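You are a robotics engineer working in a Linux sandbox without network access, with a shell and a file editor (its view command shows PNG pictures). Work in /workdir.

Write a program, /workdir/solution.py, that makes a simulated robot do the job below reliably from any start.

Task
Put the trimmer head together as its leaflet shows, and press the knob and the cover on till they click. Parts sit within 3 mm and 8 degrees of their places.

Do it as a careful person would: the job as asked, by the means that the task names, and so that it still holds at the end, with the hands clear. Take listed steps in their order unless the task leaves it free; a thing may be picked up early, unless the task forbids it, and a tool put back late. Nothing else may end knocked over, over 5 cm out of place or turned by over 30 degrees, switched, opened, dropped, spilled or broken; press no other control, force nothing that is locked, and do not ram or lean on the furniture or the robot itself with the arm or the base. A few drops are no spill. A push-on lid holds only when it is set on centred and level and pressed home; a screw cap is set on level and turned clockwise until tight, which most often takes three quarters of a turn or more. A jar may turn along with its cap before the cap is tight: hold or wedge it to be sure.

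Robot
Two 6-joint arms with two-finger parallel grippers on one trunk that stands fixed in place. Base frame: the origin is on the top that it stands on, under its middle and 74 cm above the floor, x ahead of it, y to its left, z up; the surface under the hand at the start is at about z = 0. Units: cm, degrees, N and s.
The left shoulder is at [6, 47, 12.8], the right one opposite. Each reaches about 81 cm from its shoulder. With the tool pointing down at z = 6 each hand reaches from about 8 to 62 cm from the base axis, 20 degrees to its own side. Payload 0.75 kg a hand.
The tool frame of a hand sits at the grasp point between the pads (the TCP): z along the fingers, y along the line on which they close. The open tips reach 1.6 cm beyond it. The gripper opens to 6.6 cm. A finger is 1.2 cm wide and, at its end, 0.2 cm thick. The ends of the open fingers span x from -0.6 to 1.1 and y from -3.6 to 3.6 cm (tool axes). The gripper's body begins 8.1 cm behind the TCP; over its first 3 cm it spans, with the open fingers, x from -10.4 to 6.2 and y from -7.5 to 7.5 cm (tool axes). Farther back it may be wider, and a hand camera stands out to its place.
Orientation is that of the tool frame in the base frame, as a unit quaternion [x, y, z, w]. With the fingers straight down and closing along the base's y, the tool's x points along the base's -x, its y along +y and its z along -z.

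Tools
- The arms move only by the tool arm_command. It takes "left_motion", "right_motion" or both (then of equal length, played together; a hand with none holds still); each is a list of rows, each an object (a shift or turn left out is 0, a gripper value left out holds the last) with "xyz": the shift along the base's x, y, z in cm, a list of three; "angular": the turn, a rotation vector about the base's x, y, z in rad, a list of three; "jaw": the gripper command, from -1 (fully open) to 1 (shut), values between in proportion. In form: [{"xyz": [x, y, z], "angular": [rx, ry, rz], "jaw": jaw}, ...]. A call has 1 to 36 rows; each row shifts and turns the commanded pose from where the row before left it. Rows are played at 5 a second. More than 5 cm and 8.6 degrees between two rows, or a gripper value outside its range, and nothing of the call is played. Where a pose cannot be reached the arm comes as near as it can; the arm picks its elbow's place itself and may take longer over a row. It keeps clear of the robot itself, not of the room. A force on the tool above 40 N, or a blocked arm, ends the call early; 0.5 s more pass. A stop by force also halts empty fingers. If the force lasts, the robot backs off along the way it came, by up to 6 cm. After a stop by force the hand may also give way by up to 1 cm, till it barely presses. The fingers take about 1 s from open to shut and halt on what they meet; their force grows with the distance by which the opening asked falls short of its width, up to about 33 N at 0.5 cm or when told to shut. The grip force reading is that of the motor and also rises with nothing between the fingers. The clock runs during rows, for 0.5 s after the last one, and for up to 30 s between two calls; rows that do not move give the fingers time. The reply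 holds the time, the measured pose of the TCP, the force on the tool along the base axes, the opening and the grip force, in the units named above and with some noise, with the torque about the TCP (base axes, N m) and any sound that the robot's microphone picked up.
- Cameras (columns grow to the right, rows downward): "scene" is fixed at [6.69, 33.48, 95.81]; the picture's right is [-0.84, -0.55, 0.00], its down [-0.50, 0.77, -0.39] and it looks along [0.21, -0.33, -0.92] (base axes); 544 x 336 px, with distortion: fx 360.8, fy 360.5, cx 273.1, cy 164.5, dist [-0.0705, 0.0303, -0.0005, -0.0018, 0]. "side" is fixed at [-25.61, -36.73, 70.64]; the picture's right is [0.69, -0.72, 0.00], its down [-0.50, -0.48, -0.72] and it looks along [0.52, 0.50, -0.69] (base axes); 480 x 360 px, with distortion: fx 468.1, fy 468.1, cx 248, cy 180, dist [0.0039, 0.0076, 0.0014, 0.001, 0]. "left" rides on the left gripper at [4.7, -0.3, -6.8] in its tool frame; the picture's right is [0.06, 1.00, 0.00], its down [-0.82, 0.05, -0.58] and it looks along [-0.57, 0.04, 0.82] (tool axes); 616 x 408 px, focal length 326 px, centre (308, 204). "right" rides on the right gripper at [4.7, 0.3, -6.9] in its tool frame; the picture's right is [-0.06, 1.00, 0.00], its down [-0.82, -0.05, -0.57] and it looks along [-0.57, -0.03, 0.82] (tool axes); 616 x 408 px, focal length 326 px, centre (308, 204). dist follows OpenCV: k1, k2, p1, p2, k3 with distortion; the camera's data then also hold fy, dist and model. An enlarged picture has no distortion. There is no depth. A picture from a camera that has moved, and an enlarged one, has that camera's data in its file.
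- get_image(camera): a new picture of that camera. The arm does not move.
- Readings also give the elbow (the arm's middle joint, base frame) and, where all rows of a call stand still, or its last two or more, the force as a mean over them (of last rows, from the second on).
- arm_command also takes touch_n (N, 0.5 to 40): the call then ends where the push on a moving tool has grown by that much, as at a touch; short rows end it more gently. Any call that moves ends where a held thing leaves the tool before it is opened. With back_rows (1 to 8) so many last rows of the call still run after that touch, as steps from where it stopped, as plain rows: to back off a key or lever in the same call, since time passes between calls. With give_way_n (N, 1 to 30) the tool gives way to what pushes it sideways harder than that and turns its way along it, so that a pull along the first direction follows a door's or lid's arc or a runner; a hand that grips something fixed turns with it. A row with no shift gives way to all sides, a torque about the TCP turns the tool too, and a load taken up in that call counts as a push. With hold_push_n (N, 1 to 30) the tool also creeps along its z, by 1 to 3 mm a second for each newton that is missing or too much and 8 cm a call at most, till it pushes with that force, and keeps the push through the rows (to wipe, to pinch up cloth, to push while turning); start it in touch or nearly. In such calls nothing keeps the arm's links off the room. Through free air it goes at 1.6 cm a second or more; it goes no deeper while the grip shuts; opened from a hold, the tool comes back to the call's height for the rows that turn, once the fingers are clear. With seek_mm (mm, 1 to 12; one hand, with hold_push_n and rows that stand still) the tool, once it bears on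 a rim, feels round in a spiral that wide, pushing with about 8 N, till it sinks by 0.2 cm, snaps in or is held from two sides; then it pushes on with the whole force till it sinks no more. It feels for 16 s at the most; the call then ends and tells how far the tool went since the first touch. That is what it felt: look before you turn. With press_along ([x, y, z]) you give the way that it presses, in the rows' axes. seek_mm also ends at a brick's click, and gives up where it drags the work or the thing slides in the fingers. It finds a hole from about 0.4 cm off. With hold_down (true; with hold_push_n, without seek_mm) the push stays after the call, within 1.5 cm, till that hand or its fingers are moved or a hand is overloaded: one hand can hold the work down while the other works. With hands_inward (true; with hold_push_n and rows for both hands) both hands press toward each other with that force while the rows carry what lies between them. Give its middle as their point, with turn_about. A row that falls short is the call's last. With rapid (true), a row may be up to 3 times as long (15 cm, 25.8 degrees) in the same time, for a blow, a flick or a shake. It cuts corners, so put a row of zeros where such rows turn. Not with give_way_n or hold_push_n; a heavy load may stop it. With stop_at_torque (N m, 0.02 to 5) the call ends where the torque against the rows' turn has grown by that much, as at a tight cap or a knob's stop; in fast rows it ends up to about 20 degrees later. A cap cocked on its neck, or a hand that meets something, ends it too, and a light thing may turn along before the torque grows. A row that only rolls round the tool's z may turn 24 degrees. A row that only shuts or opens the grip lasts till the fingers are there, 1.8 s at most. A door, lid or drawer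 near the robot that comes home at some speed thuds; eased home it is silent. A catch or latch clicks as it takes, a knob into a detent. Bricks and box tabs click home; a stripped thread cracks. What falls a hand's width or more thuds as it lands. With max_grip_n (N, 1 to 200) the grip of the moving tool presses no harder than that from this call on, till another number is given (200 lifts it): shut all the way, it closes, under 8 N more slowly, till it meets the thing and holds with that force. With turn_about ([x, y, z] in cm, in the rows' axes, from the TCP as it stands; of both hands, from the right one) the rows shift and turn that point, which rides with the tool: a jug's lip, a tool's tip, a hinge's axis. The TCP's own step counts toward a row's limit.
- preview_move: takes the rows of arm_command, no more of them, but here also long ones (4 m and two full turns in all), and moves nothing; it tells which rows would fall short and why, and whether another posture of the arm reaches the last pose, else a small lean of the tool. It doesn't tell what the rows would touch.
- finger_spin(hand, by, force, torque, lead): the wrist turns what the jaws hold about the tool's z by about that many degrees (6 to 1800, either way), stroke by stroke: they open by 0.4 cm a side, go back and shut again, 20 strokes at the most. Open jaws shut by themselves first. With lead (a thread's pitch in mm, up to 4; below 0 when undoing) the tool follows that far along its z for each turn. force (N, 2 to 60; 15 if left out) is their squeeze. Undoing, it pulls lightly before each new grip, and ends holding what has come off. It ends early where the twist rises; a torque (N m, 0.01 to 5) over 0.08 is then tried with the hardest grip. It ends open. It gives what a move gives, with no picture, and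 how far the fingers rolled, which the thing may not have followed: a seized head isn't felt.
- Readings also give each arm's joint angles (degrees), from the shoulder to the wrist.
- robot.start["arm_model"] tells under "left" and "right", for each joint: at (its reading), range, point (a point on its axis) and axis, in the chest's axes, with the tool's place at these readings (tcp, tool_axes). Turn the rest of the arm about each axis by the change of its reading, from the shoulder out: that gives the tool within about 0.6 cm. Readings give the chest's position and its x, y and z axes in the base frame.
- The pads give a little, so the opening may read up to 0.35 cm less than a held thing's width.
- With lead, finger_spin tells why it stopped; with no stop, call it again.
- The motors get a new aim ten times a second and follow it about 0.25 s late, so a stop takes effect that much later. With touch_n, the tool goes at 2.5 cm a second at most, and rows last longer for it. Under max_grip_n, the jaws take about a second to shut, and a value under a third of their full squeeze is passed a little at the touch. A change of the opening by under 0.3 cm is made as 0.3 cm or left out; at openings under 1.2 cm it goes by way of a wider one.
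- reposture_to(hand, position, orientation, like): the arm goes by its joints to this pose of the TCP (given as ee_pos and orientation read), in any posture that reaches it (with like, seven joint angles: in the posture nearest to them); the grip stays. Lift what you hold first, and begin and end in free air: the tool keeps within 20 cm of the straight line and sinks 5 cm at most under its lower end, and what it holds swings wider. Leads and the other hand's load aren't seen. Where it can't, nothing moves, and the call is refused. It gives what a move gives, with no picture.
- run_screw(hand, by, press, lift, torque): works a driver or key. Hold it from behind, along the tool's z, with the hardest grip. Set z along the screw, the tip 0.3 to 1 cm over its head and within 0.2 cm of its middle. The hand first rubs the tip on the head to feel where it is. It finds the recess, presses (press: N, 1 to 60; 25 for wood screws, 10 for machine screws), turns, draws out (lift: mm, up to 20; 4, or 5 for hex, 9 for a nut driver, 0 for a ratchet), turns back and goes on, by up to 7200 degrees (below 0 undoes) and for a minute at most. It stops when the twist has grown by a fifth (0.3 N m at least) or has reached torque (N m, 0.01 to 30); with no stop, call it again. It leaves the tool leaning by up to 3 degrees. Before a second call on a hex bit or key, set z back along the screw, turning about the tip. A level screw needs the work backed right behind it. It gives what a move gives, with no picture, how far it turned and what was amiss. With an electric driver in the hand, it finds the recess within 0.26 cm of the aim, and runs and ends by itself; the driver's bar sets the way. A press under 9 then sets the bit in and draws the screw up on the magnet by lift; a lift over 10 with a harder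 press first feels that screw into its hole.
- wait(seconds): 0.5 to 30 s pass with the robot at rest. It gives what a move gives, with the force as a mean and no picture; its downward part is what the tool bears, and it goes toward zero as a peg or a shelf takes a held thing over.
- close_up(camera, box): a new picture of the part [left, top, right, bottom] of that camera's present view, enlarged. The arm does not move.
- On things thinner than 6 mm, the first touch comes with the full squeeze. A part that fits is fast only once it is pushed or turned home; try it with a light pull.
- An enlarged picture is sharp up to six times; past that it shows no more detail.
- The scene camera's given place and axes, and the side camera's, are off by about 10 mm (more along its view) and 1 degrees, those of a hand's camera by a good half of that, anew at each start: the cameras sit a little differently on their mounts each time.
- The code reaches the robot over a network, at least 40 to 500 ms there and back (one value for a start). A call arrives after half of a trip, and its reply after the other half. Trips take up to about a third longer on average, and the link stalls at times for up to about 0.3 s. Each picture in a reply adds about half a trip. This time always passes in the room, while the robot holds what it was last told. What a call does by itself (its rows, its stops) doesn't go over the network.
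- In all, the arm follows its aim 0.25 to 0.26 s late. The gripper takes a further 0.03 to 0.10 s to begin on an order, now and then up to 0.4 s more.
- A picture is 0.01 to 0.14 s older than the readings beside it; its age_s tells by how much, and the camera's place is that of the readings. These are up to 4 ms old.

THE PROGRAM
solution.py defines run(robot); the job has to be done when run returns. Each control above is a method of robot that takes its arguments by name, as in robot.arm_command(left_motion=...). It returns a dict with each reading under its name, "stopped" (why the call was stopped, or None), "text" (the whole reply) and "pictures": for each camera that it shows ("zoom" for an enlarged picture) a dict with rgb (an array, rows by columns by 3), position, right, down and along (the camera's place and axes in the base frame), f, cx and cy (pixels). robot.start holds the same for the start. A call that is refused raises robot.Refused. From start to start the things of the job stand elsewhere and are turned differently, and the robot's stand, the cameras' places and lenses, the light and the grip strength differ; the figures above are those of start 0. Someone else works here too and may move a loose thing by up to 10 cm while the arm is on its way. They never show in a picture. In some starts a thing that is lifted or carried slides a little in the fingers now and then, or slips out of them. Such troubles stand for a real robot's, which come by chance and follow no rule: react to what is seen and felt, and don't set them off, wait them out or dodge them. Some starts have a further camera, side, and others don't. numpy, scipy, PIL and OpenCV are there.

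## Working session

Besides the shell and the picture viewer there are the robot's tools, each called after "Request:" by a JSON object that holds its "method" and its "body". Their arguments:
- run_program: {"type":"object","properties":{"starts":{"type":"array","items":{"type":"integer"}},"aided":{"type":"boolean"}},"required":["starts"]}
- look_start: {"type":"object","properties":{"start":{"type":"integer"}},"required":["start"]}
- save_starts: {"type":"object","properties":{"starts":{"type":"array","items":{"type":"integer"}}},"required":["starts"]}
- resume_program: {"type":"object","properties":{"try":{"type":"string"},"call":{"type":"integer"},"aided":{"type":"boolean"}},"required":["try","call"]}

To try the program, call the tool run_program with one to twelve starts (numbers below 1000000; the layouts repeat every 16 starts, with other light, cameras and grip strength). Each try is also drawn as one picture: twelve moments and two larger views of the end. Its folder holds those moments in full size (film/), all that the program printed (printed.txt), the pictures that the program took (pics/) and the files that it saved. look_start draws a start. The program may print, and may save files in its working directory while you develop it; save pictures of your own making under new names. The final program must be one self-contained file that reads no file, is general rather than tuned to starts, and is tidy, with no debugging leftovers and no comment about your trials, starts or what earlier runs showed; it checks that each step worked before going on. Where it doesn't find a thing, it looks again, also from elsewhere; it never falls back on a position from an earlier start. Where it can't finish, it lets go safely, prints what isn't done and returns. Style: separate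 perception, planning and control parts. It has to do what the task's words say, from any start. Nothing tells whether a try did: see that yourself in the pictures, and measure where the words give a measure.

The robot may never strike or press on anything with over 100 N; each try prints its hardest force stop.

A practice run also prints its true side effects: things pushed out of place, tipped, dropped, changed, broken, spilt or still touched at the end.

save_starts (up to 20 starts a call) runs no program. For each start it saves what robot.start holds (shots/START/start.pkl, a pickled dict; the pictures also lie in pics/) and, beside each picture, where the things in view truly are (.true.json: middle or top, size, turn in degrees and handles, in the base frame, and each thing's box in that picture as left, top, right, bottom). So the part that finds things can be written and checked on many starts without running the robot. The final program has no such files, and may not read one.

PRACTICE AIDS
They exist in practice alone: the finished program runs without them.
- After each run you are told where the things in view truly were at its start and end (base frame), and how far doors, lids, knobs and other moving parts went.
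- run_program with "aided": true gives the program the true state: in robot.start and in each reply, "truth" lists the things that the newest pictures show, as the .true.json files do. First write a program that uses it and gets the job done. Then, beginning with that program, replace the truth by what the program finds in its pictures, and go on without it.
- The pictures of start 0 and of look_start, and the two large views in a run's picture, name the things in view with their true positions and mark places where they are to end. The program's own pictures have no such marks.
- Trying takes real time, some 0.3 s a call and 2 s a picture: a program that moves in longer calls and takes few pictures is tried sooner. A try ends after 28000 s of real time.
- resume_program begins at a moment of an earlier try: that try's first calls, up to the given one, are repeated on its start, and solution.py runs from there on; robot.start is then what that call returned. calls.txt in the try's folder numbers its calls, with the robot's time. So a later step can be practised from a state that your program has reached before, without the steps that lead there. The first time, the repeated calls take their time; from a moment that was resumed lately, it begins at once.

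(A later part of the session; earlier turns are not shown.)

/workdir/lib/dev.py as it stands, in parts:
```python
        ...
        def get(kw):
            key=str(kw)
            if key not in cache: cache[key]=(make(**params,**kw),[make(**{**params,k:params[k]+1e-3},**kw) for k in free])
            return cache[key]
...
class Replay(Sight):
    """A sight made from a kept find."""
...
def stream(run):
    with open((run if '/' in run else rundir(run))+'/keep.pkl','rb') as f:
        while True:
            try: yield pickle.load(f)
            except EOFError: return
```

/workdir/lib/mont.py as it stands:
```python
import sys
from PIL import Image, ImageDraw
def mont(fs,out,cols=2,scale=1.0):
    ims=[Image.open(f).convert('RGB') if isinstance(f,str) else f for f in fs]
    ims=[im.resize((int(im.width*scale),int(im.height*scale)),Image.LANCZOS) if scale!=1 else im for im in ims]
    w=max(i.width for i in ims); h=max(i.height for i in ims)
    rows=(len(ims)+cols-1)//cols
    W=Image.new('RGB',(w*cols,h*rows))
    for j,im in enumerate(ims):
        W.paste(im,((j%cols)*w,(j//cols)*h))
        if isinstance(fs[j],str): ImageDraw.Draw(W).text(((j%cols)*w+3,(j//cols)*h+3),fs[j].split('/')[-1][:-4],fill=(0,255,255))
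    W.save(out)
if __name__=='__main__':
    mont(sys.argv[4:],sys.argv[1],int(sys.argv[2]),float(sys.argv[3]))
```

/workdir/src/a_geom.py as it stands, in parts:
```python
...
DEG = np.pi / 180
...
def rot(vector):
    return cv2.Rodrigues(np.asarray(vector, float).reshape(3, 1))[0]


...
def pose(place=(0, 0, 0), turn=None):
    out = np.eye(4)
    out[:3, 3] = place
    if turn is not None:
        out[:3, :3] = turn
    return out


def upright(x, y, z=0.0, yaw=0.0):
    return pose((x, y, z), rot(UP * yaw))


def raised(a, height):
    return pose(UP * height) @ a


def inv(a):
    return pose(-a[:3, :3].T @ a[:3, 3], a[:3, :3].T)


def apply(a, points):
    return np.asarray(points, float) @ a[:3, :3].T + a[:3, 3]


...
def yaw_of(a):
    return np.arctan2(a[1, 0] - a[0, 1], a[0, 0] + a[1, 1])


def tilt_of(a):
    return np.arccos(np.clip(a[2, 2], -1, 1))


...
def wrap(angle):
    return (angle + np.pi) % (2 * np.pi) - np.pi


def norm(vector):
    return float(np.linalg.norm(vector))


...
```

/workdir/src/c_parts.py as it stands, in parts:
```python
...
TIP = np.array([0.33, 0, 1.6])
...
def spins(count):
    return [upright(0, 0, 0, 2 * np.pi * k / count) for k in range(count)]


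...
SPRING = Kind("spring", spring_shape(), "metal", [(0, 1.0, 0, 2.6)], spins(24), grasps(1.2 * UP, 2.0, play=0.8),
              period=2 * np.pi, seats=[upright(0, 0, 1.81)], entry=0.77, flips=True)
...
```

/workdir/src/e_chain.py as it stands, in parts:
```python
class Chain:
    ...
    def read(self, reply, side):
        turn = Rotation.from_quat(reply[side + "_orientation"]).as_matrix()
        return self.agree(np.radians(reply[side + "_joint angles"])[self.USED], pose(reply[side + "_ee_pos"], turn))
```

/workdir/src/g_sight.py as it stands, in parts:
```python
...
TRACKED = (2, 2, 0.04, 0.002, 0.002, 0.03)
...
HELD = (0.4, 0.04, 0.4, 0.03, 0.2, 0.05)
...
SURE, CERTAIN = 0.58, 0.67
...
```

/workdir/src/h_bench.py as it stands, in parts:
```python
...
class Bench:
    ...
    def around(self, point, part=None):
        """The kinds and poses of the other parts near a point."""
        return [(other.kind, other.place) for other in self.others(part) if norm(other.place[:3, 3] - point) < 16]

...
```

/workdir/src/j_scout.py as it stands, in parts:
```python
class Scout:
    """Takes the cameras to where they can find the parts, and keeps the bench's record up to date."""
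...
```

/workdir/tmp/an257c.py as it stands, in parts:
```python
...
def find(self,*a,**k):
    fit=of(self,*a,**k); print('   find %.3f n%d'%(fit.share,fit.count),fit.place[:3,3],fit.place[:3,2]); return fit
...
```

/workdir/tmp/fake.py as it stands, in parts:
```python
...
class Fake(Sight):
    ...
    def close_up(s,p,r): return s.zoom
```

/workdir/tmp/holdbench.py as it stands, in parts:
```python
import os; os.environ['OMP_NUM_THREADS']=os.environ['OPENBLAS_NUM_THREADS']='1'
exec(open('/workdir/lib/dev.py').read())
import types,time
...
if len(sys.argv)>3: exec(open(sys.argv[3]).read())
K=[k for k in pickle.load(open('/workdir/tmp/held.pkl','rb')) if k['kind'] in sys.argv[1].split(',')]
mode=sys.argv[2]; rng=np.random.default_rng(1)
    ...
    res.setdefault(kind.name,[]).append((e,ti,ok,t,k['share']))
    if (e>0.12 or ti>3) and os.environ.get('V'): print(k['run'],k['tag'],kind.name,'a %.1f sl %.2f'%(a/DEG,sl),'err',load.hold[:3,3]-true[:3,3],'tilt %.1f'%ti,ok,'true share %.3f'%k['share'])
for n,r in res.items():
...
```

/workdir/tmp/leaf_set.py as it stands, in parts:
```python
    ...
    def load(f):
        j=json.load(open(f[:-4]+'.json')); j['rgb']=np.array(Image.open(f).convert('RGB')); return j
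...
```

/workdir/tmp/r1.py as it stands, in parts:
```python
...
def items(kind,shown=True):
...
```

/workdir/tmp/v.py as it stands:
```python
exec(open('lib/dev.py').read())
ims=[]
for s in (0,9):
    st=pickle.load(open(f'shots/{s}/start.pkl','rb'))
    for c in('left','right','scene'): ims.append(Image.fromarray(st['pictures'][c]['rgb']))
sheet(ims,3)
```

View /workdir/tmp/m.png

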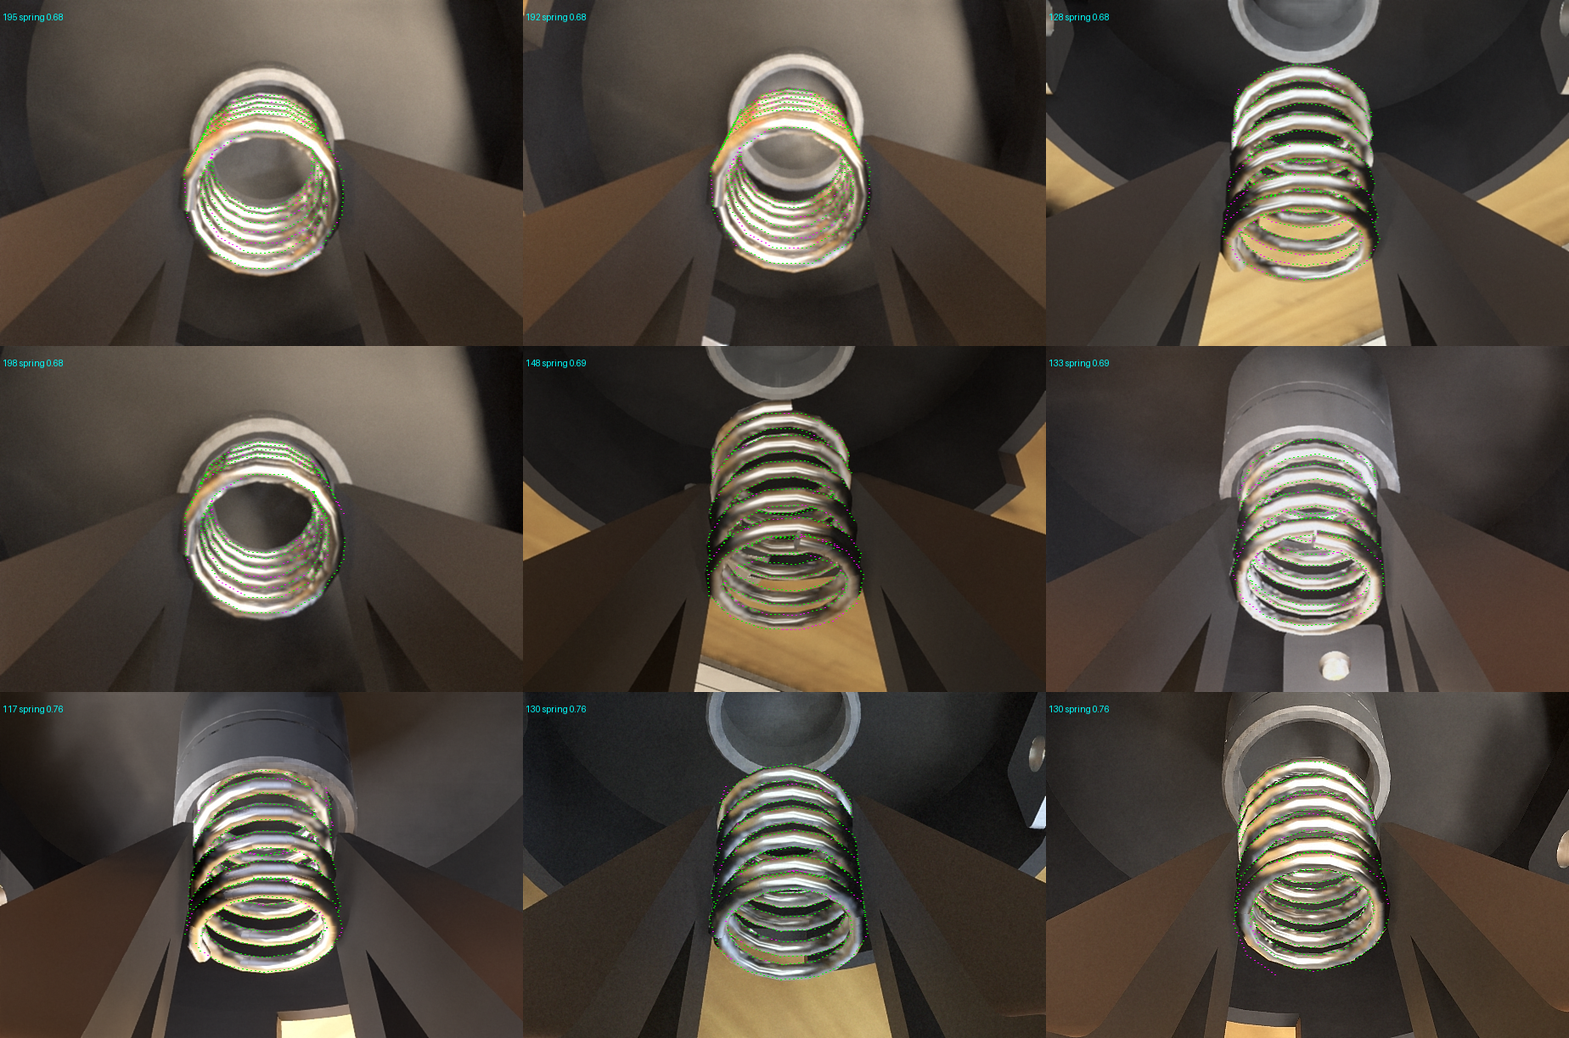

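```bash
cd /workdir; cat > tmp/phase.py <<'E'
import os; os.environ['OMP_NUM_THREADS']=os.environ['OPENBLAS_NUM_THREADS']='1'
exec(open('/workdir/lib/dev.py').read())
cv2.setNumThreads(1)
A=pickle.load(open('/workdir/tmp/held.pkl','rb')); part=int(sys.argv[1]); out={}
for i,k in enumerate(A):
    if k['kind']!='spring' or i%2!=part: continue
    s=Replay(k); true=k['eye']@k['place']
    fits=[s.find(SPRING,[true@sp],0.3,HELD) for sp in spins(12)]
    f=max(fits,key=lambda f:f.share); f=max([f,s.find(SPRING,[f.found],0.05,HELD)],key=lambda f:f.share); d=inv(true)@f.found
    out[i]=(f.place,f.share)
    print(k['run'],k['tag'],'%.3f -> %.3f'%(k['share'],f.share),'spin %4.0f'%(yaw_of(d)/DEG),'foot',(f.found[:3,3]-true[:3,3]).round(2),'tilt %.1f'%(tilt_of(d)/DEG),np.array([g.share for g in fits]).round(2),flush=True)
pickle.dump(out,open(f'/workdir/tmp/phase{part}.pkl','wb'))
E
python3 tmp/phase.py 0 > tmp/b1.txt & python3 tmp/phase.py 1 > tmp/b2.txt; wait; cat tmp/b1.txt tmp/b2.txt | sort | awk 'NR%3==0 || NR%9==1'
```

```text
035_start100 100 0.757 -> 0.801 spin   89 foot [-0.01  0.02  0.17] tilt 0.1 [0.76 0.76 0.79 0.8  0.8  0.79 0.76 0.74 0.76 0.75 0.76 0.76]
035_start100 97 0.739 -> 0.801 spin   88 foot [-0.02  0.04  0.19] tilt 0.8 [0.75 0.79 0.79 0.8  0.8  0.78 0.72 0.72 0.73 0.74 0.74 0.74]
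035_start101 140 0.751 -> 0.758 spin   -0 foot [-0.01  0.01 -0.  ] tilt 0.5 [0.76 0.76 0.75 0.72 0.71 0.71 0.71 0.72 0.71 0.73 0.74 0.75]
035_start102 118 0.726 -> 0.748 spin   61 foot [ 0.02  0.   -0.24] tilt 0.3 [0.73 0.71 0.75 0.72 0.73 0.73 0.73 0.73 0.74 0.73 0.72 0.71]
035_start103 107 0.794 -> 0.805 spin   30 foot [-0.01  0.01  0.05] tilt 0.1 [0.79 0.8  0.79 0.78 0.76 0.74 0.71 0.7  0.75 0.74 0.75 0.77]
035_start103 113 0.787 -> 0.789 spin   29 foot [ 0.02 -0.01  0.01] tilt 0.5 [0.79 0.79 0.78 0.77 0.75 0.75 0.72 0.73 0.73 0.76 0.77 0.78]
035_start104 106 0.757 -> 0.760 spin   -2 foot [ 0.   -0.   -0.01] tilt 0.0 [0.76 0.76 0.74 0.72 0.71 0.71 0.71 0.68 0.69 0.7  0.72 0.74]
035_start105 198 0.682 -> 0.698 spin -151 foot [-0.02 -0.06  0.02] tilt 1.6 [0.68 0.68 0.67 0.67 0.68 0.69 0.68 0.7  0.68 0.67 0.67 0.68]
035_start106 79 0.706 -> 0.722 spin    5 foot [-0.01  0.    0.06] tilt 0.4 [0.72 0.71 0.71 0.71 0.7  0.7  0.7  0.7  0.71 0.69 0.7  0.71]
035_start106 85 0.704 -> 0.755 spin -152 foot [-0.05 -0.02  0.16] tilt 2.6 [0.7  0.71 0.71 0.7  0.72 0.74 0.75 0.75 0.73 0.71 0.71 0.72]
035_start107 115 0.786 -> 0.790 spin    1 foot [-0.  0.  0.] tilt 0.1 [0.79 0.76 0.75 0.74 0.72 0.71 0.71 0.72 0.73 0.74 0.78 0.79]
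035_start108 130 0.709 -> 0.712 spin   30 foot [-0.   -0.03 -0.01] tilt 0.3 [0.7  0.71 0.7  0.65 0.66 0.67 0.66 0.66 0.66 0.68 0.69 0.7 ]
035_start109 271 0.783 -> 0.788 spin   31 foot [ 0.01 -0.    0.02] tilt 0.1 [0.78 0.79 0.76 0.74 0.73 0.68 0.69 0.69 0.69 0.71 0.73 0.76]
035_start109 277 0.762 -> 0.773 spin   32 foot [ 0.08 -0.   -0.01] tilt 1.7 [0.76 0.76 0.75 0.75 0.73 0.72 0.72 0.7  0.74 0.75 0.76 0.76]
035_start110 106 0.768 -> 0.771 spin    0 foot [-0.  0.  0.] tilt 0.1 [0.77 0.76 0.75 0.72 0.68 0.64 0.64 0.65 0.72 0.74 0.76 0.77]
035_start113 154 0.725 -> 0.764 spin  -61 foot [-0.06 -0.04 -0.02] tilt 1.0 [0.72 0.71 0.67 0.67 0.7  0.71 0.71 0.72 0.73 0.75 0.75 0.75]
037_start119 101 0.786 -> 0.786 spin   -0 foot [-0.  0. -0.] tilt 0.0 [0.78 0.77 0.77 0.76 0.73 0.69 0.69 0.7  0.71 0.71 0.76 0.78]
037_start119 98 0.782 -> 0.783 spin   -0 foot [ 0.01 -0.   -0.01] tilt 0.1 [0.78 0.77 0.75 0.74 0.71 0.71 0.7  0.73 0.73 0.73 0.75 0.76]
037_start123 115 0.765 -> 0.770 spin   -0 foot [ 0.   -0.    0.01] tilt 0.7 [0.77 0.76 0.74 0.68 0.69 0.69 0.71 0.71 0.72 0.72 0.74 0.76]
037_start129 133 0.693 -> 0.779 spin   33 foot [0.01 0.04 0.23] tilt 4.8 [0.78 0.78 0.73 0.7  0.7  0.71 0.67 0.62 0.7  0.73 0.74 0.76]
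037_start135 101 0.749 -> 0.764 spin   29 foot [ 0.01 -0.    0.01] tilt 0.1 [0.75 0.76 0.76 0.74 0.72 0.72 0.7  0.68 0.67 0.72 0.72 0.74]
037_start135 107 0.727 -> 0.744 spin   33 foot [-0.02  0.01  0.07] tilt 0.3 [0.73 0.74 0.73 0.71 0.71 0.69 0.67 0.68 0.69 0.69 0.7  0.71]
037_start139 133 0.720 -> 0.769 spin  -91 foot [-0.03 -0.11 -0.02] tilt 2.0 [0.73 0.71 0.7  0.71 0.71 0.72 0.73 0.72 0.74 0.77 0.77 0.75]
037_start145 201 0.772 -> 0.769 spin    1 foot [-0.  0.  0.] tilt 0.1 [0.77 0.76 0.74 0.71 0.68 0.67 0.65 0.71 0.72 0.73 0.75 0.76]
037_start155 175 0.771 -> 0.773 spin    0 foot [ 0. -0.  0.] tilt 0.0 [0.77 0.77 0.75 0.69 0.66 0.63 0.66 0.66 0.68 0.71 0.72 0.75]
037_start155 181 0.746 -> 0.750 spin   -0 foot [ 0.  0. -0.] tilt 0.1 [0.75 0.74 0.72 0.67 0.66 0.67 0.68 0.7  0.68 0.7  0.72 0.74]
037_start161 112 0.735 -> 0.767 spin  -58 foot [-0.02  0.05 -0.04] tilt 0.5 [0.74 0.71 0.71 0.68 0.68 0.67 0.71 0.72 0.75 0.76 0.77 0.75]
037_start171 136 0.775 -> 0.781 spin   29 foot [0.02 0.02 0.01] tilt 0.3 [0.78 0.78 0.77 0.73 0.67 0.69 0.72 0.72 0.73 0.74 0.74 0.76]
037_start177 111 0.750 -> 0.758 spin   31 foot [-0.01  0.01  0.04] tilt 0.5 [0.75 0.76 0.74 0.71 0.68 0.66 0.66 0.63 0.67 0.68 0.69 0.72]
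037_start177 117 0.758 -> 0.766 spin   26 foot [ 0.01 -0.02  0.01] tilt 0.1 [0.76 0.76 0.75 0.73 0.67 0.68 0.7  0.67 0.71 0.7  0.72 0.74]
037_start187 180 0.786 -> 0.783 spin    3 foot [-0.  0. -0.] tilt 0.1 [0.78 0.76 0.74 0.7  0.68 0.73 0.73 0.74 0.73 0.74 0.77 0.78]
037_start193 134 0.706 -> 0.764 spin   60 foot [ 0.08 -0.08 -0.  ] tilt 1.3 [0.71 0.74 0.76 0.73 0.71 0.58 0.61 0.6  0.6  0.59 0.61 0.68]
040_start208 112 0.787 -> 0.805 spin   61 foot [ 0.01 -0.02  0.05] tilt 0.5 [0.79 0.8  0.8  0.79 0.78 0.74 0.73 0.72 0.74 0.74 0.75 0.76]
040_start208 118 0.775 -> 0.778 spin    0 foot [0.01 0.01 0.01] tilt 0.2 [0.78 0.77 0.77 0.76 0.75 0.71 0.71 0.7  0.71 0.72 0.72 0.75]
040_start209 133 0.759 -> 0.760 spin   -0 foot [ 0. -0. -0.] tilt 0.0 [0.76 0.74 0.72 0.68 0.67 0.68 0.66 0.68 0.68 0.72 0.74 0.75]
040_start210 94 0.743 -> 0.783 spin   60 foot [-0.1   0.14  0.34] tilt 1.0 [0.74 0.73 0.78 0.77 0.71 0.72 0.72 0.72 0.72 0.73 0.74 0.75]
040_start211 109 0.738 -> 0.773 spin  -91 foot [-0.03  0.02 -0.09] tilt 0.6 [0.74 0.71 0.7  0.69 0.68 0.74 0.74 0.75 0.76 0.77 0.77 0.76]
040_start211 115 0.763 -> 0.792 spin  -60 foot [-0.07  0.07 -0.  ] tilt 0.8 [0.77 0.75 0.73 0.71 0.68 0.74 0.74 0.75 0.75 0.78 0.79 0.78]
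040_start212 130 0.719 -> 0.785 spin -151 foot [-0.07  0.11 -0.11] tilt 4.0 [0.72 0.7  0.69 0.68 0.66 0.68 0.78 0.78 0.78 0.78 0.76 0.74]
040_start214 166 0.785 -> 0.787 spin   -0 foot [-0.    0.   -0.01] tilt 0.0 [0.79 0.77 0.77 0.78 0.78 0.78 0.78 0.78 0.77 0.77 0.76 0.76]
040_start215 113 0.759 -> 0.769 spin  -59 foot [-0.01  0.   -0.05] tilt 0.4 [0.76 0.73 0.72 0.68 0.71 0.72 0.72 0.72 0.72 0.77 0.77 0.77]
040_start215 119 0.725 -> 0.745 spin  -92 foot [-0.03  0.04 -0.01] tilt 1.1 [0.72 0.71 0.69 0.69 0.69 0.71 0.7  0.67 0.69 0.75 0.73 0.72]
040_start217 174 0.702 -> 0.741 spin   -1 foot [ 0.02  0.08 -0.34] tilt 0.7 [0.74 0.72 0.71 0.72 0.71 0.71 0.71 0.71 0.71 0.71 0.74 0.72]
040_start221 83 0.766 -> 0.781 spin  -30 foot [-0.01  0.   -0.01] tilt 0.2 [0.77 0.75 0.76 0.76 0.74 0.76 0.77 0.78 0.78 0.77 0.78 0.78]
040_start222 118 0.791 -> 0.817 spin   31 foot [ 0.   -0.01  0.02] tilt 0.2 [0.79 0.82 0.8  0.79 0.77 0.74 0.72 0.7  0.74 0.75 0.74 0.77]
040_start222 124 0.789 -> 0.810 spin   29 foot [-0.   -0.    0.04] tilt 0.2 [0.79 0.81 0.8  0.77 0.75 0.73 0.72 0.7  0.74 0.75 0.76 0.77]
040_start223 122 0.726 -> 0.749 spin  -29 foot [-0.   -0.06  0.09] tilt 1.4 [0.73 0.74 0.69 0.7  0.68 0.68 0.68 0.71 0.71 0.74 0.75 0.75]
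```

```bash
cd /workdir; ls shots | tr '\n' ' '; ls shots/0 shots/0/pics; python3 - <<'E'
exec(open('/workdir/lib/dev.py').read())
T={}
for s in range(16):
    for f in glob.glob(f'/workdir/shots/{s}/pics/*.true.json'):
        d=json.load(open(f)); d=d if isinstance(d,list) else d.get('things',d)
        for t in d:
            if 'spring' in str(t.get('name',t)): T[s]=t
print(T[0]); print(len(T))
out=[]
for d in sorted(glob.glob('/workdir/runs/03[57]_*')+glob.glob('/workdir/runs/040_*')):
    if not os.path.exists(d+'/keep.pkl'): continue
    for k in stream(d):
        if k['kind']=='spring' and tuple(k['spread'])==TRACKED and k['share']>0.58:
            k['run']=os.path.basename(d); k['truth']=T[int(d.split('start')[1])%16]; out.append(k)
pickle.dump(out,open('/workdir/tmp/springs.pkl','wb')); print(len(out))
E
```

```text
0 1 10 11 12 13 14 15 16 17 18 19 2 20 21 22 23 24 25 26 27 28 29 3 30 31 4 5 6 7 8 9 shots/0:
pics
start.pkl

shots/0/pics:
000_left.json
000_left.png
000_left.true.json
000_right.json
000_right.png
000_right.true.json
000_scene.json
000_scene.png
000_scene.true.json
000_side.json
000_side.png
000_side.true.json
{'name': 'bump spring', 'centre': [29.5, 9.1, 1.3], 'size': [2.0, 2.0, 2.6], 'yaw': 8.0, 'tilt': 0, 'foot_top_z': [0.0, 2.6]}
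16
145
```

```bash
cd /workdir; cat > tmp/phase2.py <<'E'
import os; os.environ['OMP_NUM_THREADS']=os.environ['OPENBLAS_NUM_THREADS']='1'
exec(open('/workdir/lib/dev.py').read())
cv2.setNumThreads(1)
A=pickle.load(open('/workdir/tmp/springs.pkl','rb')); part=int(sys.argv[1]); out={}
for i,k in enumerate(A):
    if i%2!=part: continue
    g=k['guesses'][0]; t=k['truth']
    if norm(g[:2,3]-t['centre'][:2])>1.5: continue
    s=Replay(k); old=k['eye']@k['place']
    def e(p): return np.degrees(wrap(yaw_of(p)-t['yaw']*DEG))
    a=s.find(SPRING,[g@sp for sp in spins(12)],k['doubt'],TRACKED)
    fits=[s.find(SPRING,[upright(*old[:2,3],0,yaw_of(old))@sp],0.2,TRACKED) for sp in spins(12)]
    f=max(fits,key=lambda f:f.share)
    print(k['run'],'%3s'%k['tag'],k['doubt'],'old %4.0f %.3f'%(e(old),k['share']),' coarse %4.0f %.3f'%(e(a.found),a.share),' full %4.0f %.3f'%(e(f.found),f.share),'dz %.2f'%f.found[2,3],flush=True)
E
python3 tmp/phase2.py 0 > tmp/b1.txt & python3 tmp/phase2.py 1 > tmp/b2.txt; wait; cat tmp/b1.txt tmp/b2.txt | sort > tmp/b3.txt; head -64 tmp/b3.txt; python3 - <<'E'
import numpy as np
R=np.array([[float(x) for x in (w[2],w[4],w[7],w[10])] for w in map(str.split,open('/workdir/tmp/b3.txt'))])
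for d in np.unique(R[:,0]):
    r=R[R[:,0]==d]; print(d,len(r),[np.percentile(r[:,c],[5,25,50,75,95]).round() for c in (1,2,3)])
E
```

```text
035_start100  92 1.5 old  -78 0.768  coarse   72 0.777  full   41 0.782 dz -0.01
035_start100  93 0.8 old  -76 0.781  coarse   13 0.758  full  -46 0.787 dz 0.01
035_start100  94 0.4 old  -74 0.698  coarse   12 0.731  full   15 0.722 dz 0.06
035_start100  95 0.5 old  -75 0.673  coarse   15 0.703  full   14 0.709 dz 0.07
035_start101 126 1.5 old  -11 0.727  coarse  -11 0.727  full  -11 0.727 dz -0.02
035_start101 127 0.8 old  -11 0.720  coarse  -11 0.720  full   18 0.726 dz 0.04
035_start101 128 0.4 old  -11 0.690  coarse   19 0.701  full   19 0.705 dz 0.05
035_start101 129 0.5 old   -9 0.724  coarse   -9 0.724  full   -7 0.733 dz 0.06
035_start102 107 1.5 old    5 0.768  coarse   96 0.759  full   33 0.770 dz -0.06
035_start102 108 0.8 old    6 0.687  coarse    6 0.687  full    6 0.689 dz -0.08
035_start102 109 0.4 old    6 0.721  coarse    6 0.721  full    6 0.717 dz -0.05
035_start102 110 0.5 old    6 0.722  coarse    6 0.722  full    7 0.724 dz -0.01
035_start103 102 1.5 old  -15 0.763  coarse   44 0.762  full   15 0.767 dz -0.01
035_start103 103 0.8 old  -17 0.734  coarse  -17 0.734  full   43 0.738 dz 0.05
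035_start103 104 0.4 old  -19 0.711  coarse  -19 0.711  full  -21 0.709 dz -0.03
035_start103 105 0.5 old  -22 0.712  coarse   40 0.714  full    7 0.710 dz -0.01
035_start104  95 1.5 old   -7 0.684  coarse   55 0.688  full  -94 0.692 dz 0.01
035_start104  96 0.8 old   -8 0.747  coarse   -8 0.747  full  -10 0.744 dz 0.02
035_start104  97 0.4 old  -10 0.703  coarse  -10 0.703  full  -12 0.711 dz -0.01
035_start104  98 0.5 old  -11 0.685  coarse  -11 0.685  full  -12 0.686 dz 0.05
035_start105 187 1.5 old  -42 0.741  coarse   48 0.745  full   18 0.745 dz -0.02
035_start105 188 0.8 old  -45 0.679  coarse  -45 0.679  full -169 0.694 dz -0.13
035_start105 189 0.4 old  -47 0.645  coarse  -47 0.645  full -139 0.659 dz -0.14
035_start105 190 0.5 old  -49 0.636  coarse  -79 0.644  full  161 0.670 dz -0.01
035_start106  74 1.5 old   23 0.677  coarse  172 0.708  full -125 0.717 dz -0.05
035_start106  75 0.8 old   23 0.696  coarse  -97 0.706  full -127 0.707 dz -0.14
035_start106  76 0.4 old   23 0.689  coarse   -7 0.682  full  113 0.706 dz 0.01
035_start106  77 0.5 old   24 0.705  coarse  -64 0.699  full   84 0.720 dz -0.05
035_start107 104 1.5 old   -2 0.767  coarse  -31 0.781  full  -33 0.780 dz -0.00
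035_start107 105 0.8 old   -3 0.701  coarse  -33 0.716  full  -64 0.724 dz -0.08
035_start107 106 0.4 old    0 0.679  coarse  -31 0.718  full    2 0.734 dz 0.08
035_start107 107 0.5 old    1 0.727  coarse    1 0.727  full    1 0.723 dz 0.12
035_start108 119 1.5 old  -26 0.728  coarse  -26 0.728  full  -57 0.740 dz 0.01
035_start108 120 0.8 old  -24 0.692  coarse  -54 0.698  full  -24 0.696 dz 0.01
035_start108 121 0.4 old  -21 0.632  coarse    8 0.632  full   10 0.628 dz -0.00
035_start108 122 0.5 old  -21 0.609  coarse    8 0.621  full    9 0.617 dz 0.04
035_start109 266 1.5 old  -21 0.765  coarse  -21 0.765  full    8 0.776 dz -0.03
035_start109 267 0.8 old  -22 0.765  coarse    9 0.767  full  -52 0.766 dz -0.07
035_start109 268 0.4 old  -20 0.724  coarse   11 0.724  full  -19 0.717 dz 0.07
035_start109 269 0.5 old  -18 0.717  coarse  -18 0.717  full  -46 0.717 dz 0.00
035_start110  95 1.5 old   -7 0.752  coarse  -39 0.768  full  -39 0.769 dz 0.03
035_start110  96 0.8 old   -6 0.714  coarse  -36 0.725  full  -35 0.722 dz 0.05
035_start110  97 0.4 old   -7 0.733  coarse   -7 0.733  full   -8 0.735 dz 0.14
035_start110  98 0.5 old   -6 0.745  coarse   -6 0.745  full   -6 0.746 dz 0.15
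035_start113 143 1.5 old   85 0.696  coarse   -9 0.731  full   -5 0.734 dz 0.01
035_start113 144 0.8 old   88 0.713  coarse   88 0.713  full  119 0.720 dz 0.00
035_start113 145 0.4 old   85 0.636  coarse   -1 0.738  full   -5 0.738 dz 0.11
035_start113 146 0.5 old   84 0.659  coarse   -5 0.744  full   -7 0.747 dz 0.12
037_start119  93 1.5 old    2 0.747  coarse   92 0.736  full    2 0.746 dz -0.04
037_start119  94 0.8 old    3 0.735  coarse    3 0.735  full    3 0.735 dz -0.06
037_start119  95 0.4 old    3 0.710  coarse    3 0.710  full    3 0.709 dz -0.02
037_start119  96 0.5 old    3 0.729  coarse    3 0.729  full  -27 0.726 dz 0.00
037_start123 104 1.5 old    2 0.777  coarse  -28 0.795  full  -29 0.788 dz 0.02
037_start123 105 0.8 old    3 0.711  coarse  -27 0.712  full  -27 0.718 dz -0.03
037_start123 106 0.4 old    4 0.706  coarse    4 0.706  full    5 0.715 dz 0.13
037_start123 107 0.5 old    3 0.732  coarse    3 0.732  full    3 0.733 dz 0.15
037_start129 122 1.5 old   -8 0.719  coarse   22 0.721  full  114 0.724 dz -0.02
037_start129 123 0.8 old   -8 0.728  coarse   20 0.739  full   20 0.737 dz 0.07
037_start129 124 0.4 old   -8 0.718  coarse   -8 0.718  full   -7 0.719 dz 0.07
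037_start129 125 0.5 old   -6 0.721  coarse   23 0.723  full   25 0.726 dz 0.16
037_start135  96 1.5 old  -30 0.687  coarse   90 0.733  full  118 0.733 dz 0.05
037_start135  97 0.8 old  -26 0.684  coarse   29 0.700  full  126 0.696 dz -0.09
037_start135  98 0.4 old  -27 0.702  coarse    3 0.719  full    1 0.722 dz 0.10
037_start135  99 0.5 old  -27 0.697  coarse    2 0.720  full    2 0.719 dz 0.10
0.4 34 [array([-63., -26.,  -8.,  15.,  78.]), array([-39., -16.,  -7.,   4.,  14.]), array([-90., -11.,  -2.,   4.,  18.])]
0.5 34 [array([-61., -26.,  -7.,  15.,  77.]), array([-66., -16.,  -4.,   3.,  18.]), array([-44.,  -7.,   0.,   7.,  46.])]
0.8 34 [array([-65., -26.,  -8.,  15.,  79.]), array([-68., -33.,  -8.,  10.,  35.]), array([-114.,  -40.,   -9.,   19.,  148.])]
1.5 35 [array([-64., -30.,  -7.,  10.,  79.]), array([-65., -32.,  -9.,  46., 114.]), array([-93., -40., -11.,   7.,  63.])]
```

```bash
cd /workdir; python3 - <<'E'
import pickle
A=pickle.load(open('/workdir/tmp/held.pkl','rb'))
for p in (0,1):
    for i,(pl,sh) in pickle.load(open(f'/workdir/tmp/phase{p}.pkl','rb')).items(): A[i]['place'],A[i]['share']=pl,sh
pickle.dump(A,open('/workdir/tmp/held.pkl','wb'))
E
mk() { cat > tmp/$1.py <<E
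def measure_hold(self, sight, load):
    def swung(degrees):
        return sight.tool @ pose(pad, rot([0, degrees * DEG, 0])) @ pose(-pad) @ load.hold
    kind, known = load.part.kind, sight.tool @ load.hold
    others = self.bench.around(known[:3, 3])
    pad=TIP
    fit = picture = None
    picture=sight.close_up(apply(known, kind.middle), np.hypot(kind.radius, kind.height / 2) + 0.7)
    fit = sight.find(kind, [known], 0.05, HELD, others, picture=picture, any_turn=True)
    for guesses, doubt, margin in (([swung(a) for a in $2], $6, $4), ([raised(swung(a), -z) for a, z in $3], 0.7, $5)):
        other = sight.find(kind, guesses, doubt, HELD, others, picture=picture, any_turn=True)
        fit = other if other.share > fit.share + margin else fit
    if fit.share < SURE - 0.1:
        return False
    load.hold = inv(sight.tool) @ fit.found
    return True
Scout.measure_hold=measure_hold
E
}
mk v3 "range(-16,17,4)" "itertools.product((0,-6,6),(0.5,1.0))" 0.02 0.03 0.4
mk v4 "range(-18,19,3)" "itertools.product((0,-5,5),(0.4,0.8,1.2))" 0.015 0.02 0.3
(python3 tmp/holdbench.py spring swing > tmp/b1.txt & python3 tmp/holdbench.py spring slide > tmp/b2.txt; wait); echo old; cat tmp/b1.txt tmp/b2.txt
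for v in v3 v4; do (V=1 python3 tmp/holdbench.py spring swing tmp/$v.py > tmp/b1.txt & V=1 python3 tmp/holdbench.py spring slide tmp/$v.py > tmp/b2.txt; wait); echo $v; cat tmp/b1.txt tmp/b2.txt; done
```

```text
old
swing spring 105 bad(>0.12 or 3deg) 24 >0.3: 14 lost 0 median 0.007 0.10 t 0.52
slide spring 105 bad(>0.12 or 3deg) 7 >0.3: 3 lost 0 median 0.005 0.08 t 0.57
v3
035_start102 118 spring a -9.5 sl -0.15 err [ 0.134 -0.041 -0.062] tilt 2.4 True true share 0.748
035_start102 115 spring a -7.0 sl -0.20 err [-0.147  0.08   0.116] tilt 4.7 True true share 0.775
035_start106 82 spring a 11.6 sl -0.09 err [ 0.125 -0.024 -0.066] tilt 2.2 True true share 0.715
035_start106 79 spring a -7.2 sl -0.13 err [-0.273 -0.036  0.033] tilt 6.2 True true share 0.722
040_start217 174 spring a 4.2 sl -0.01 err [ 0.201 -0.028  0.265] tilt 6.5 True true share 0.741
swing spring 105 bad(>0.12 or 3deg) 5 >0.3: 1 lost 0 median 0.005 0.07 t 0.92
035_start102 118 spring a -2.8 sl 0.56 err [ 0.132 -0.042 -0.061] tilt 2.4 True true share 0.748
035_start105 192 spring a -3.4 sl 1.12 err [ 0.102  0.011 -0.473] tilt 0.7 True true share 0.701
035_start106 82 spring a 3.5 sl 1.18 err [ 0.166 -0.015 -0.064] tilt 4.9 True true share 0.715
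040_start217 174 spring a 1.3 sl 0.92 err [ 0.395  0.033 -0.528] tilt 3.2 True true share 0.741
slide spring 105 bad(>0.12 or 3deg) 4 >0.3: 2 lost 0 median 0.005 0.07 t 0.96
v4
035_start102 118 spring a -9.5 sl -0.15 err [ 0.129 -0.039 -0.049] tilt 2.4 True true share 0.748
035_start102 115 spring a -7.0 sl -0.20 err [-0.147  0.08   0.116] tilt 4.7 True true share 0.775
035_start106 82 spring a 11.6 sl -0.09 err [ 0.125 -0.024 -0.066] tilt 2.2 True true share 0.715
035_start106 79 spring a -7.2 sl -0.13 err [-0.273 -0.036  0.033] tilt 6.2 True true share 0.722
040_start217 174 spring a 4.2 sl -0.01 err [ 0.201 -0.028  0.265] tilt 6.5 True true share 0.741
swing spring 105 bad(>0.12 or 3deg) 5 >0.3: 1 lost 0 median 0.005 0.08 t 0.86
035_start101 140 spring a -4.5 sl 1.05 err [ 0.144 -0.074 -0.149] tilt 2.3 True true share 0.758
040_start217 174 spring a 1.3 sl 0.92 err [ 0.395  0.033 -0.528] tilt 3.2 True true share 0.741
040_start223 116 spring a 4.5 sl 0.76 err [-0.298 -0.007  0.076] tilt 9.9 True true share 0.725
slide spring 105 bad(>0.12 or 3deg) 3 >0.3: 2 lost 0 median 0.004 0.07 t 0.94
```

```bash
cd /workdir; A=eyelet,hub,spool,knob,cover; (V=1 python3 tmp/holdbench.py $A swing tmp/v4.py > tmp/b1.txt & V=1 python3 tmp/holdbench.py $A slide tmp/v4.py > tmp/b2.txt; wait); cat tmp/b1.txt tmp/b2.txt; (V=1 python3 tmp/holdbench.py $A,spring none tmp/v4.py > tmp/b1.txt & V=1 python3 tmp/holdbench.py $A,spring none > tmp/b2.txt; wait); cat tmp/b1.txt; echo old; cat tmp/b2.txt
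```

```text
037_start129 79 eyelet a -13.6 sl -0.11 err [-0.071  0.     0.037] tilt 4.9 True true share 0.859
swing eyelet 35 bad(>0.12 or 3deg) 1 >0.3: 0 lost 0 median 0.002 0.03 t 0.56
swing hub 35 bad(>0.12 or 3deg) 0 >0.3: 0 lost 0 median 0.000 0.00 t 0.71
swing spool 35 bad(>0.12 or 3deg) 0 >0.3: 0 lost 0 median 0.001 0.01 t 0.74
swing knob 35 bad(>0.12 or 3deg) 0 >0.3: 0 lost 0 median 0.000 0.00 t 0.75
swing cover 35 bad(>0.12 or 3deg) 0 >0.3: 0 lost 0 median 0.000 0.00 t 2.72
040_start214 196 knob a 2.1 sl 0.86 err [ 0.02   0.001 -0.18 ] tilt 4.5 True true share 0.855
slide eyelet 35 bad(>0.12 or 3deg) 0 >0.3: 0 lost 0 median 0.003 0.05 t 0.54
slide hub 35 bad(>0.12 or 3deg) 0 >0.3: 0 lost 0 median 0.000 0.00 t 0.70
slide spool 35 bad(>0.12 or 3deg) 0 >0.3: 0 lost 0 median 0.001 0.01 t 0.69
slide knob 35 bad(>0.12 or 3deg) 1 >0.3: 0 lost 0 median 0.001 0.00 t 0.69
slide cover 35 bad(>0.12 or 3deg) 0 >0.3: 0 lost 0 median 0.000 0.00 t 2.54
040_start214 196 knob a 0.0 sl 0.00 err [ 0.02   0.    -0.178] tilt 4.5 True true share 0.855
none eyelet 35 bad(>0.12 or 3deg) 0 >0.3: 0 lost 0 median 0.002 0.02 t 0.51
none hub 35 bad(>0.12 or 3deg) 0 >0.3: 0 lost 0 median 0.000 0.00 t 0.68
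none spring 105 bad(>0.12 or 3deg) 0 >0.3: 0 lost 0 median 0.005 0.06 t 0.84
none spool 35 bad(>0.12 or 3deg) 0 >0.3: 0 lost 0 median 0.001 0.01 t 0.66
none knob 35 bad(>0.12 or 3deg) 1 >0.3: 0 lost 0 median 0.000 0.00 t 0.67
none cover 35 bad(>0.12 or 3deg) 0 >0.3: 0 lost 0 median 0.000 0.00 t 2.42
old
040_start214 196 knob a 0.0 sl 0.00 err [ 0.02   0.    -0.178] tilt 4.5 True true share 0.855
040_start217 174 spring a 0.0 sl 0.00 err [-0.081 -0.017  0.097] tilt 3.0 True true share 0.741
none eyelet 35 bad(>0.12 or 3deg) 0 >0.3: 0 lost 0 median 0.002 0.02 t 0.34
none hub 35 bad(>0.12 or 3deg) 0 >0.3: 0 lost 0 median 0.000 0.00 t 0.41
none spring 105 bad(>0.12 or 3deg) 1 >0.3: 0 lost 0 median 0.005 0.06 t 0.49
none spool 35 bad(>0.12 or 3deg) 0 >0.3: 0 lost 0 median 0.001 0.01 t 0.42
none knob 35 bad(>0.12 or 3deg) 1 >0.3: 0 lost 0 median 0.000 0.00 t 0.42
none cover 35 bad(>0.12 or 3deg) 0 >0.3: 0 lost 0 median 0.000 0.00 t 1.75
```

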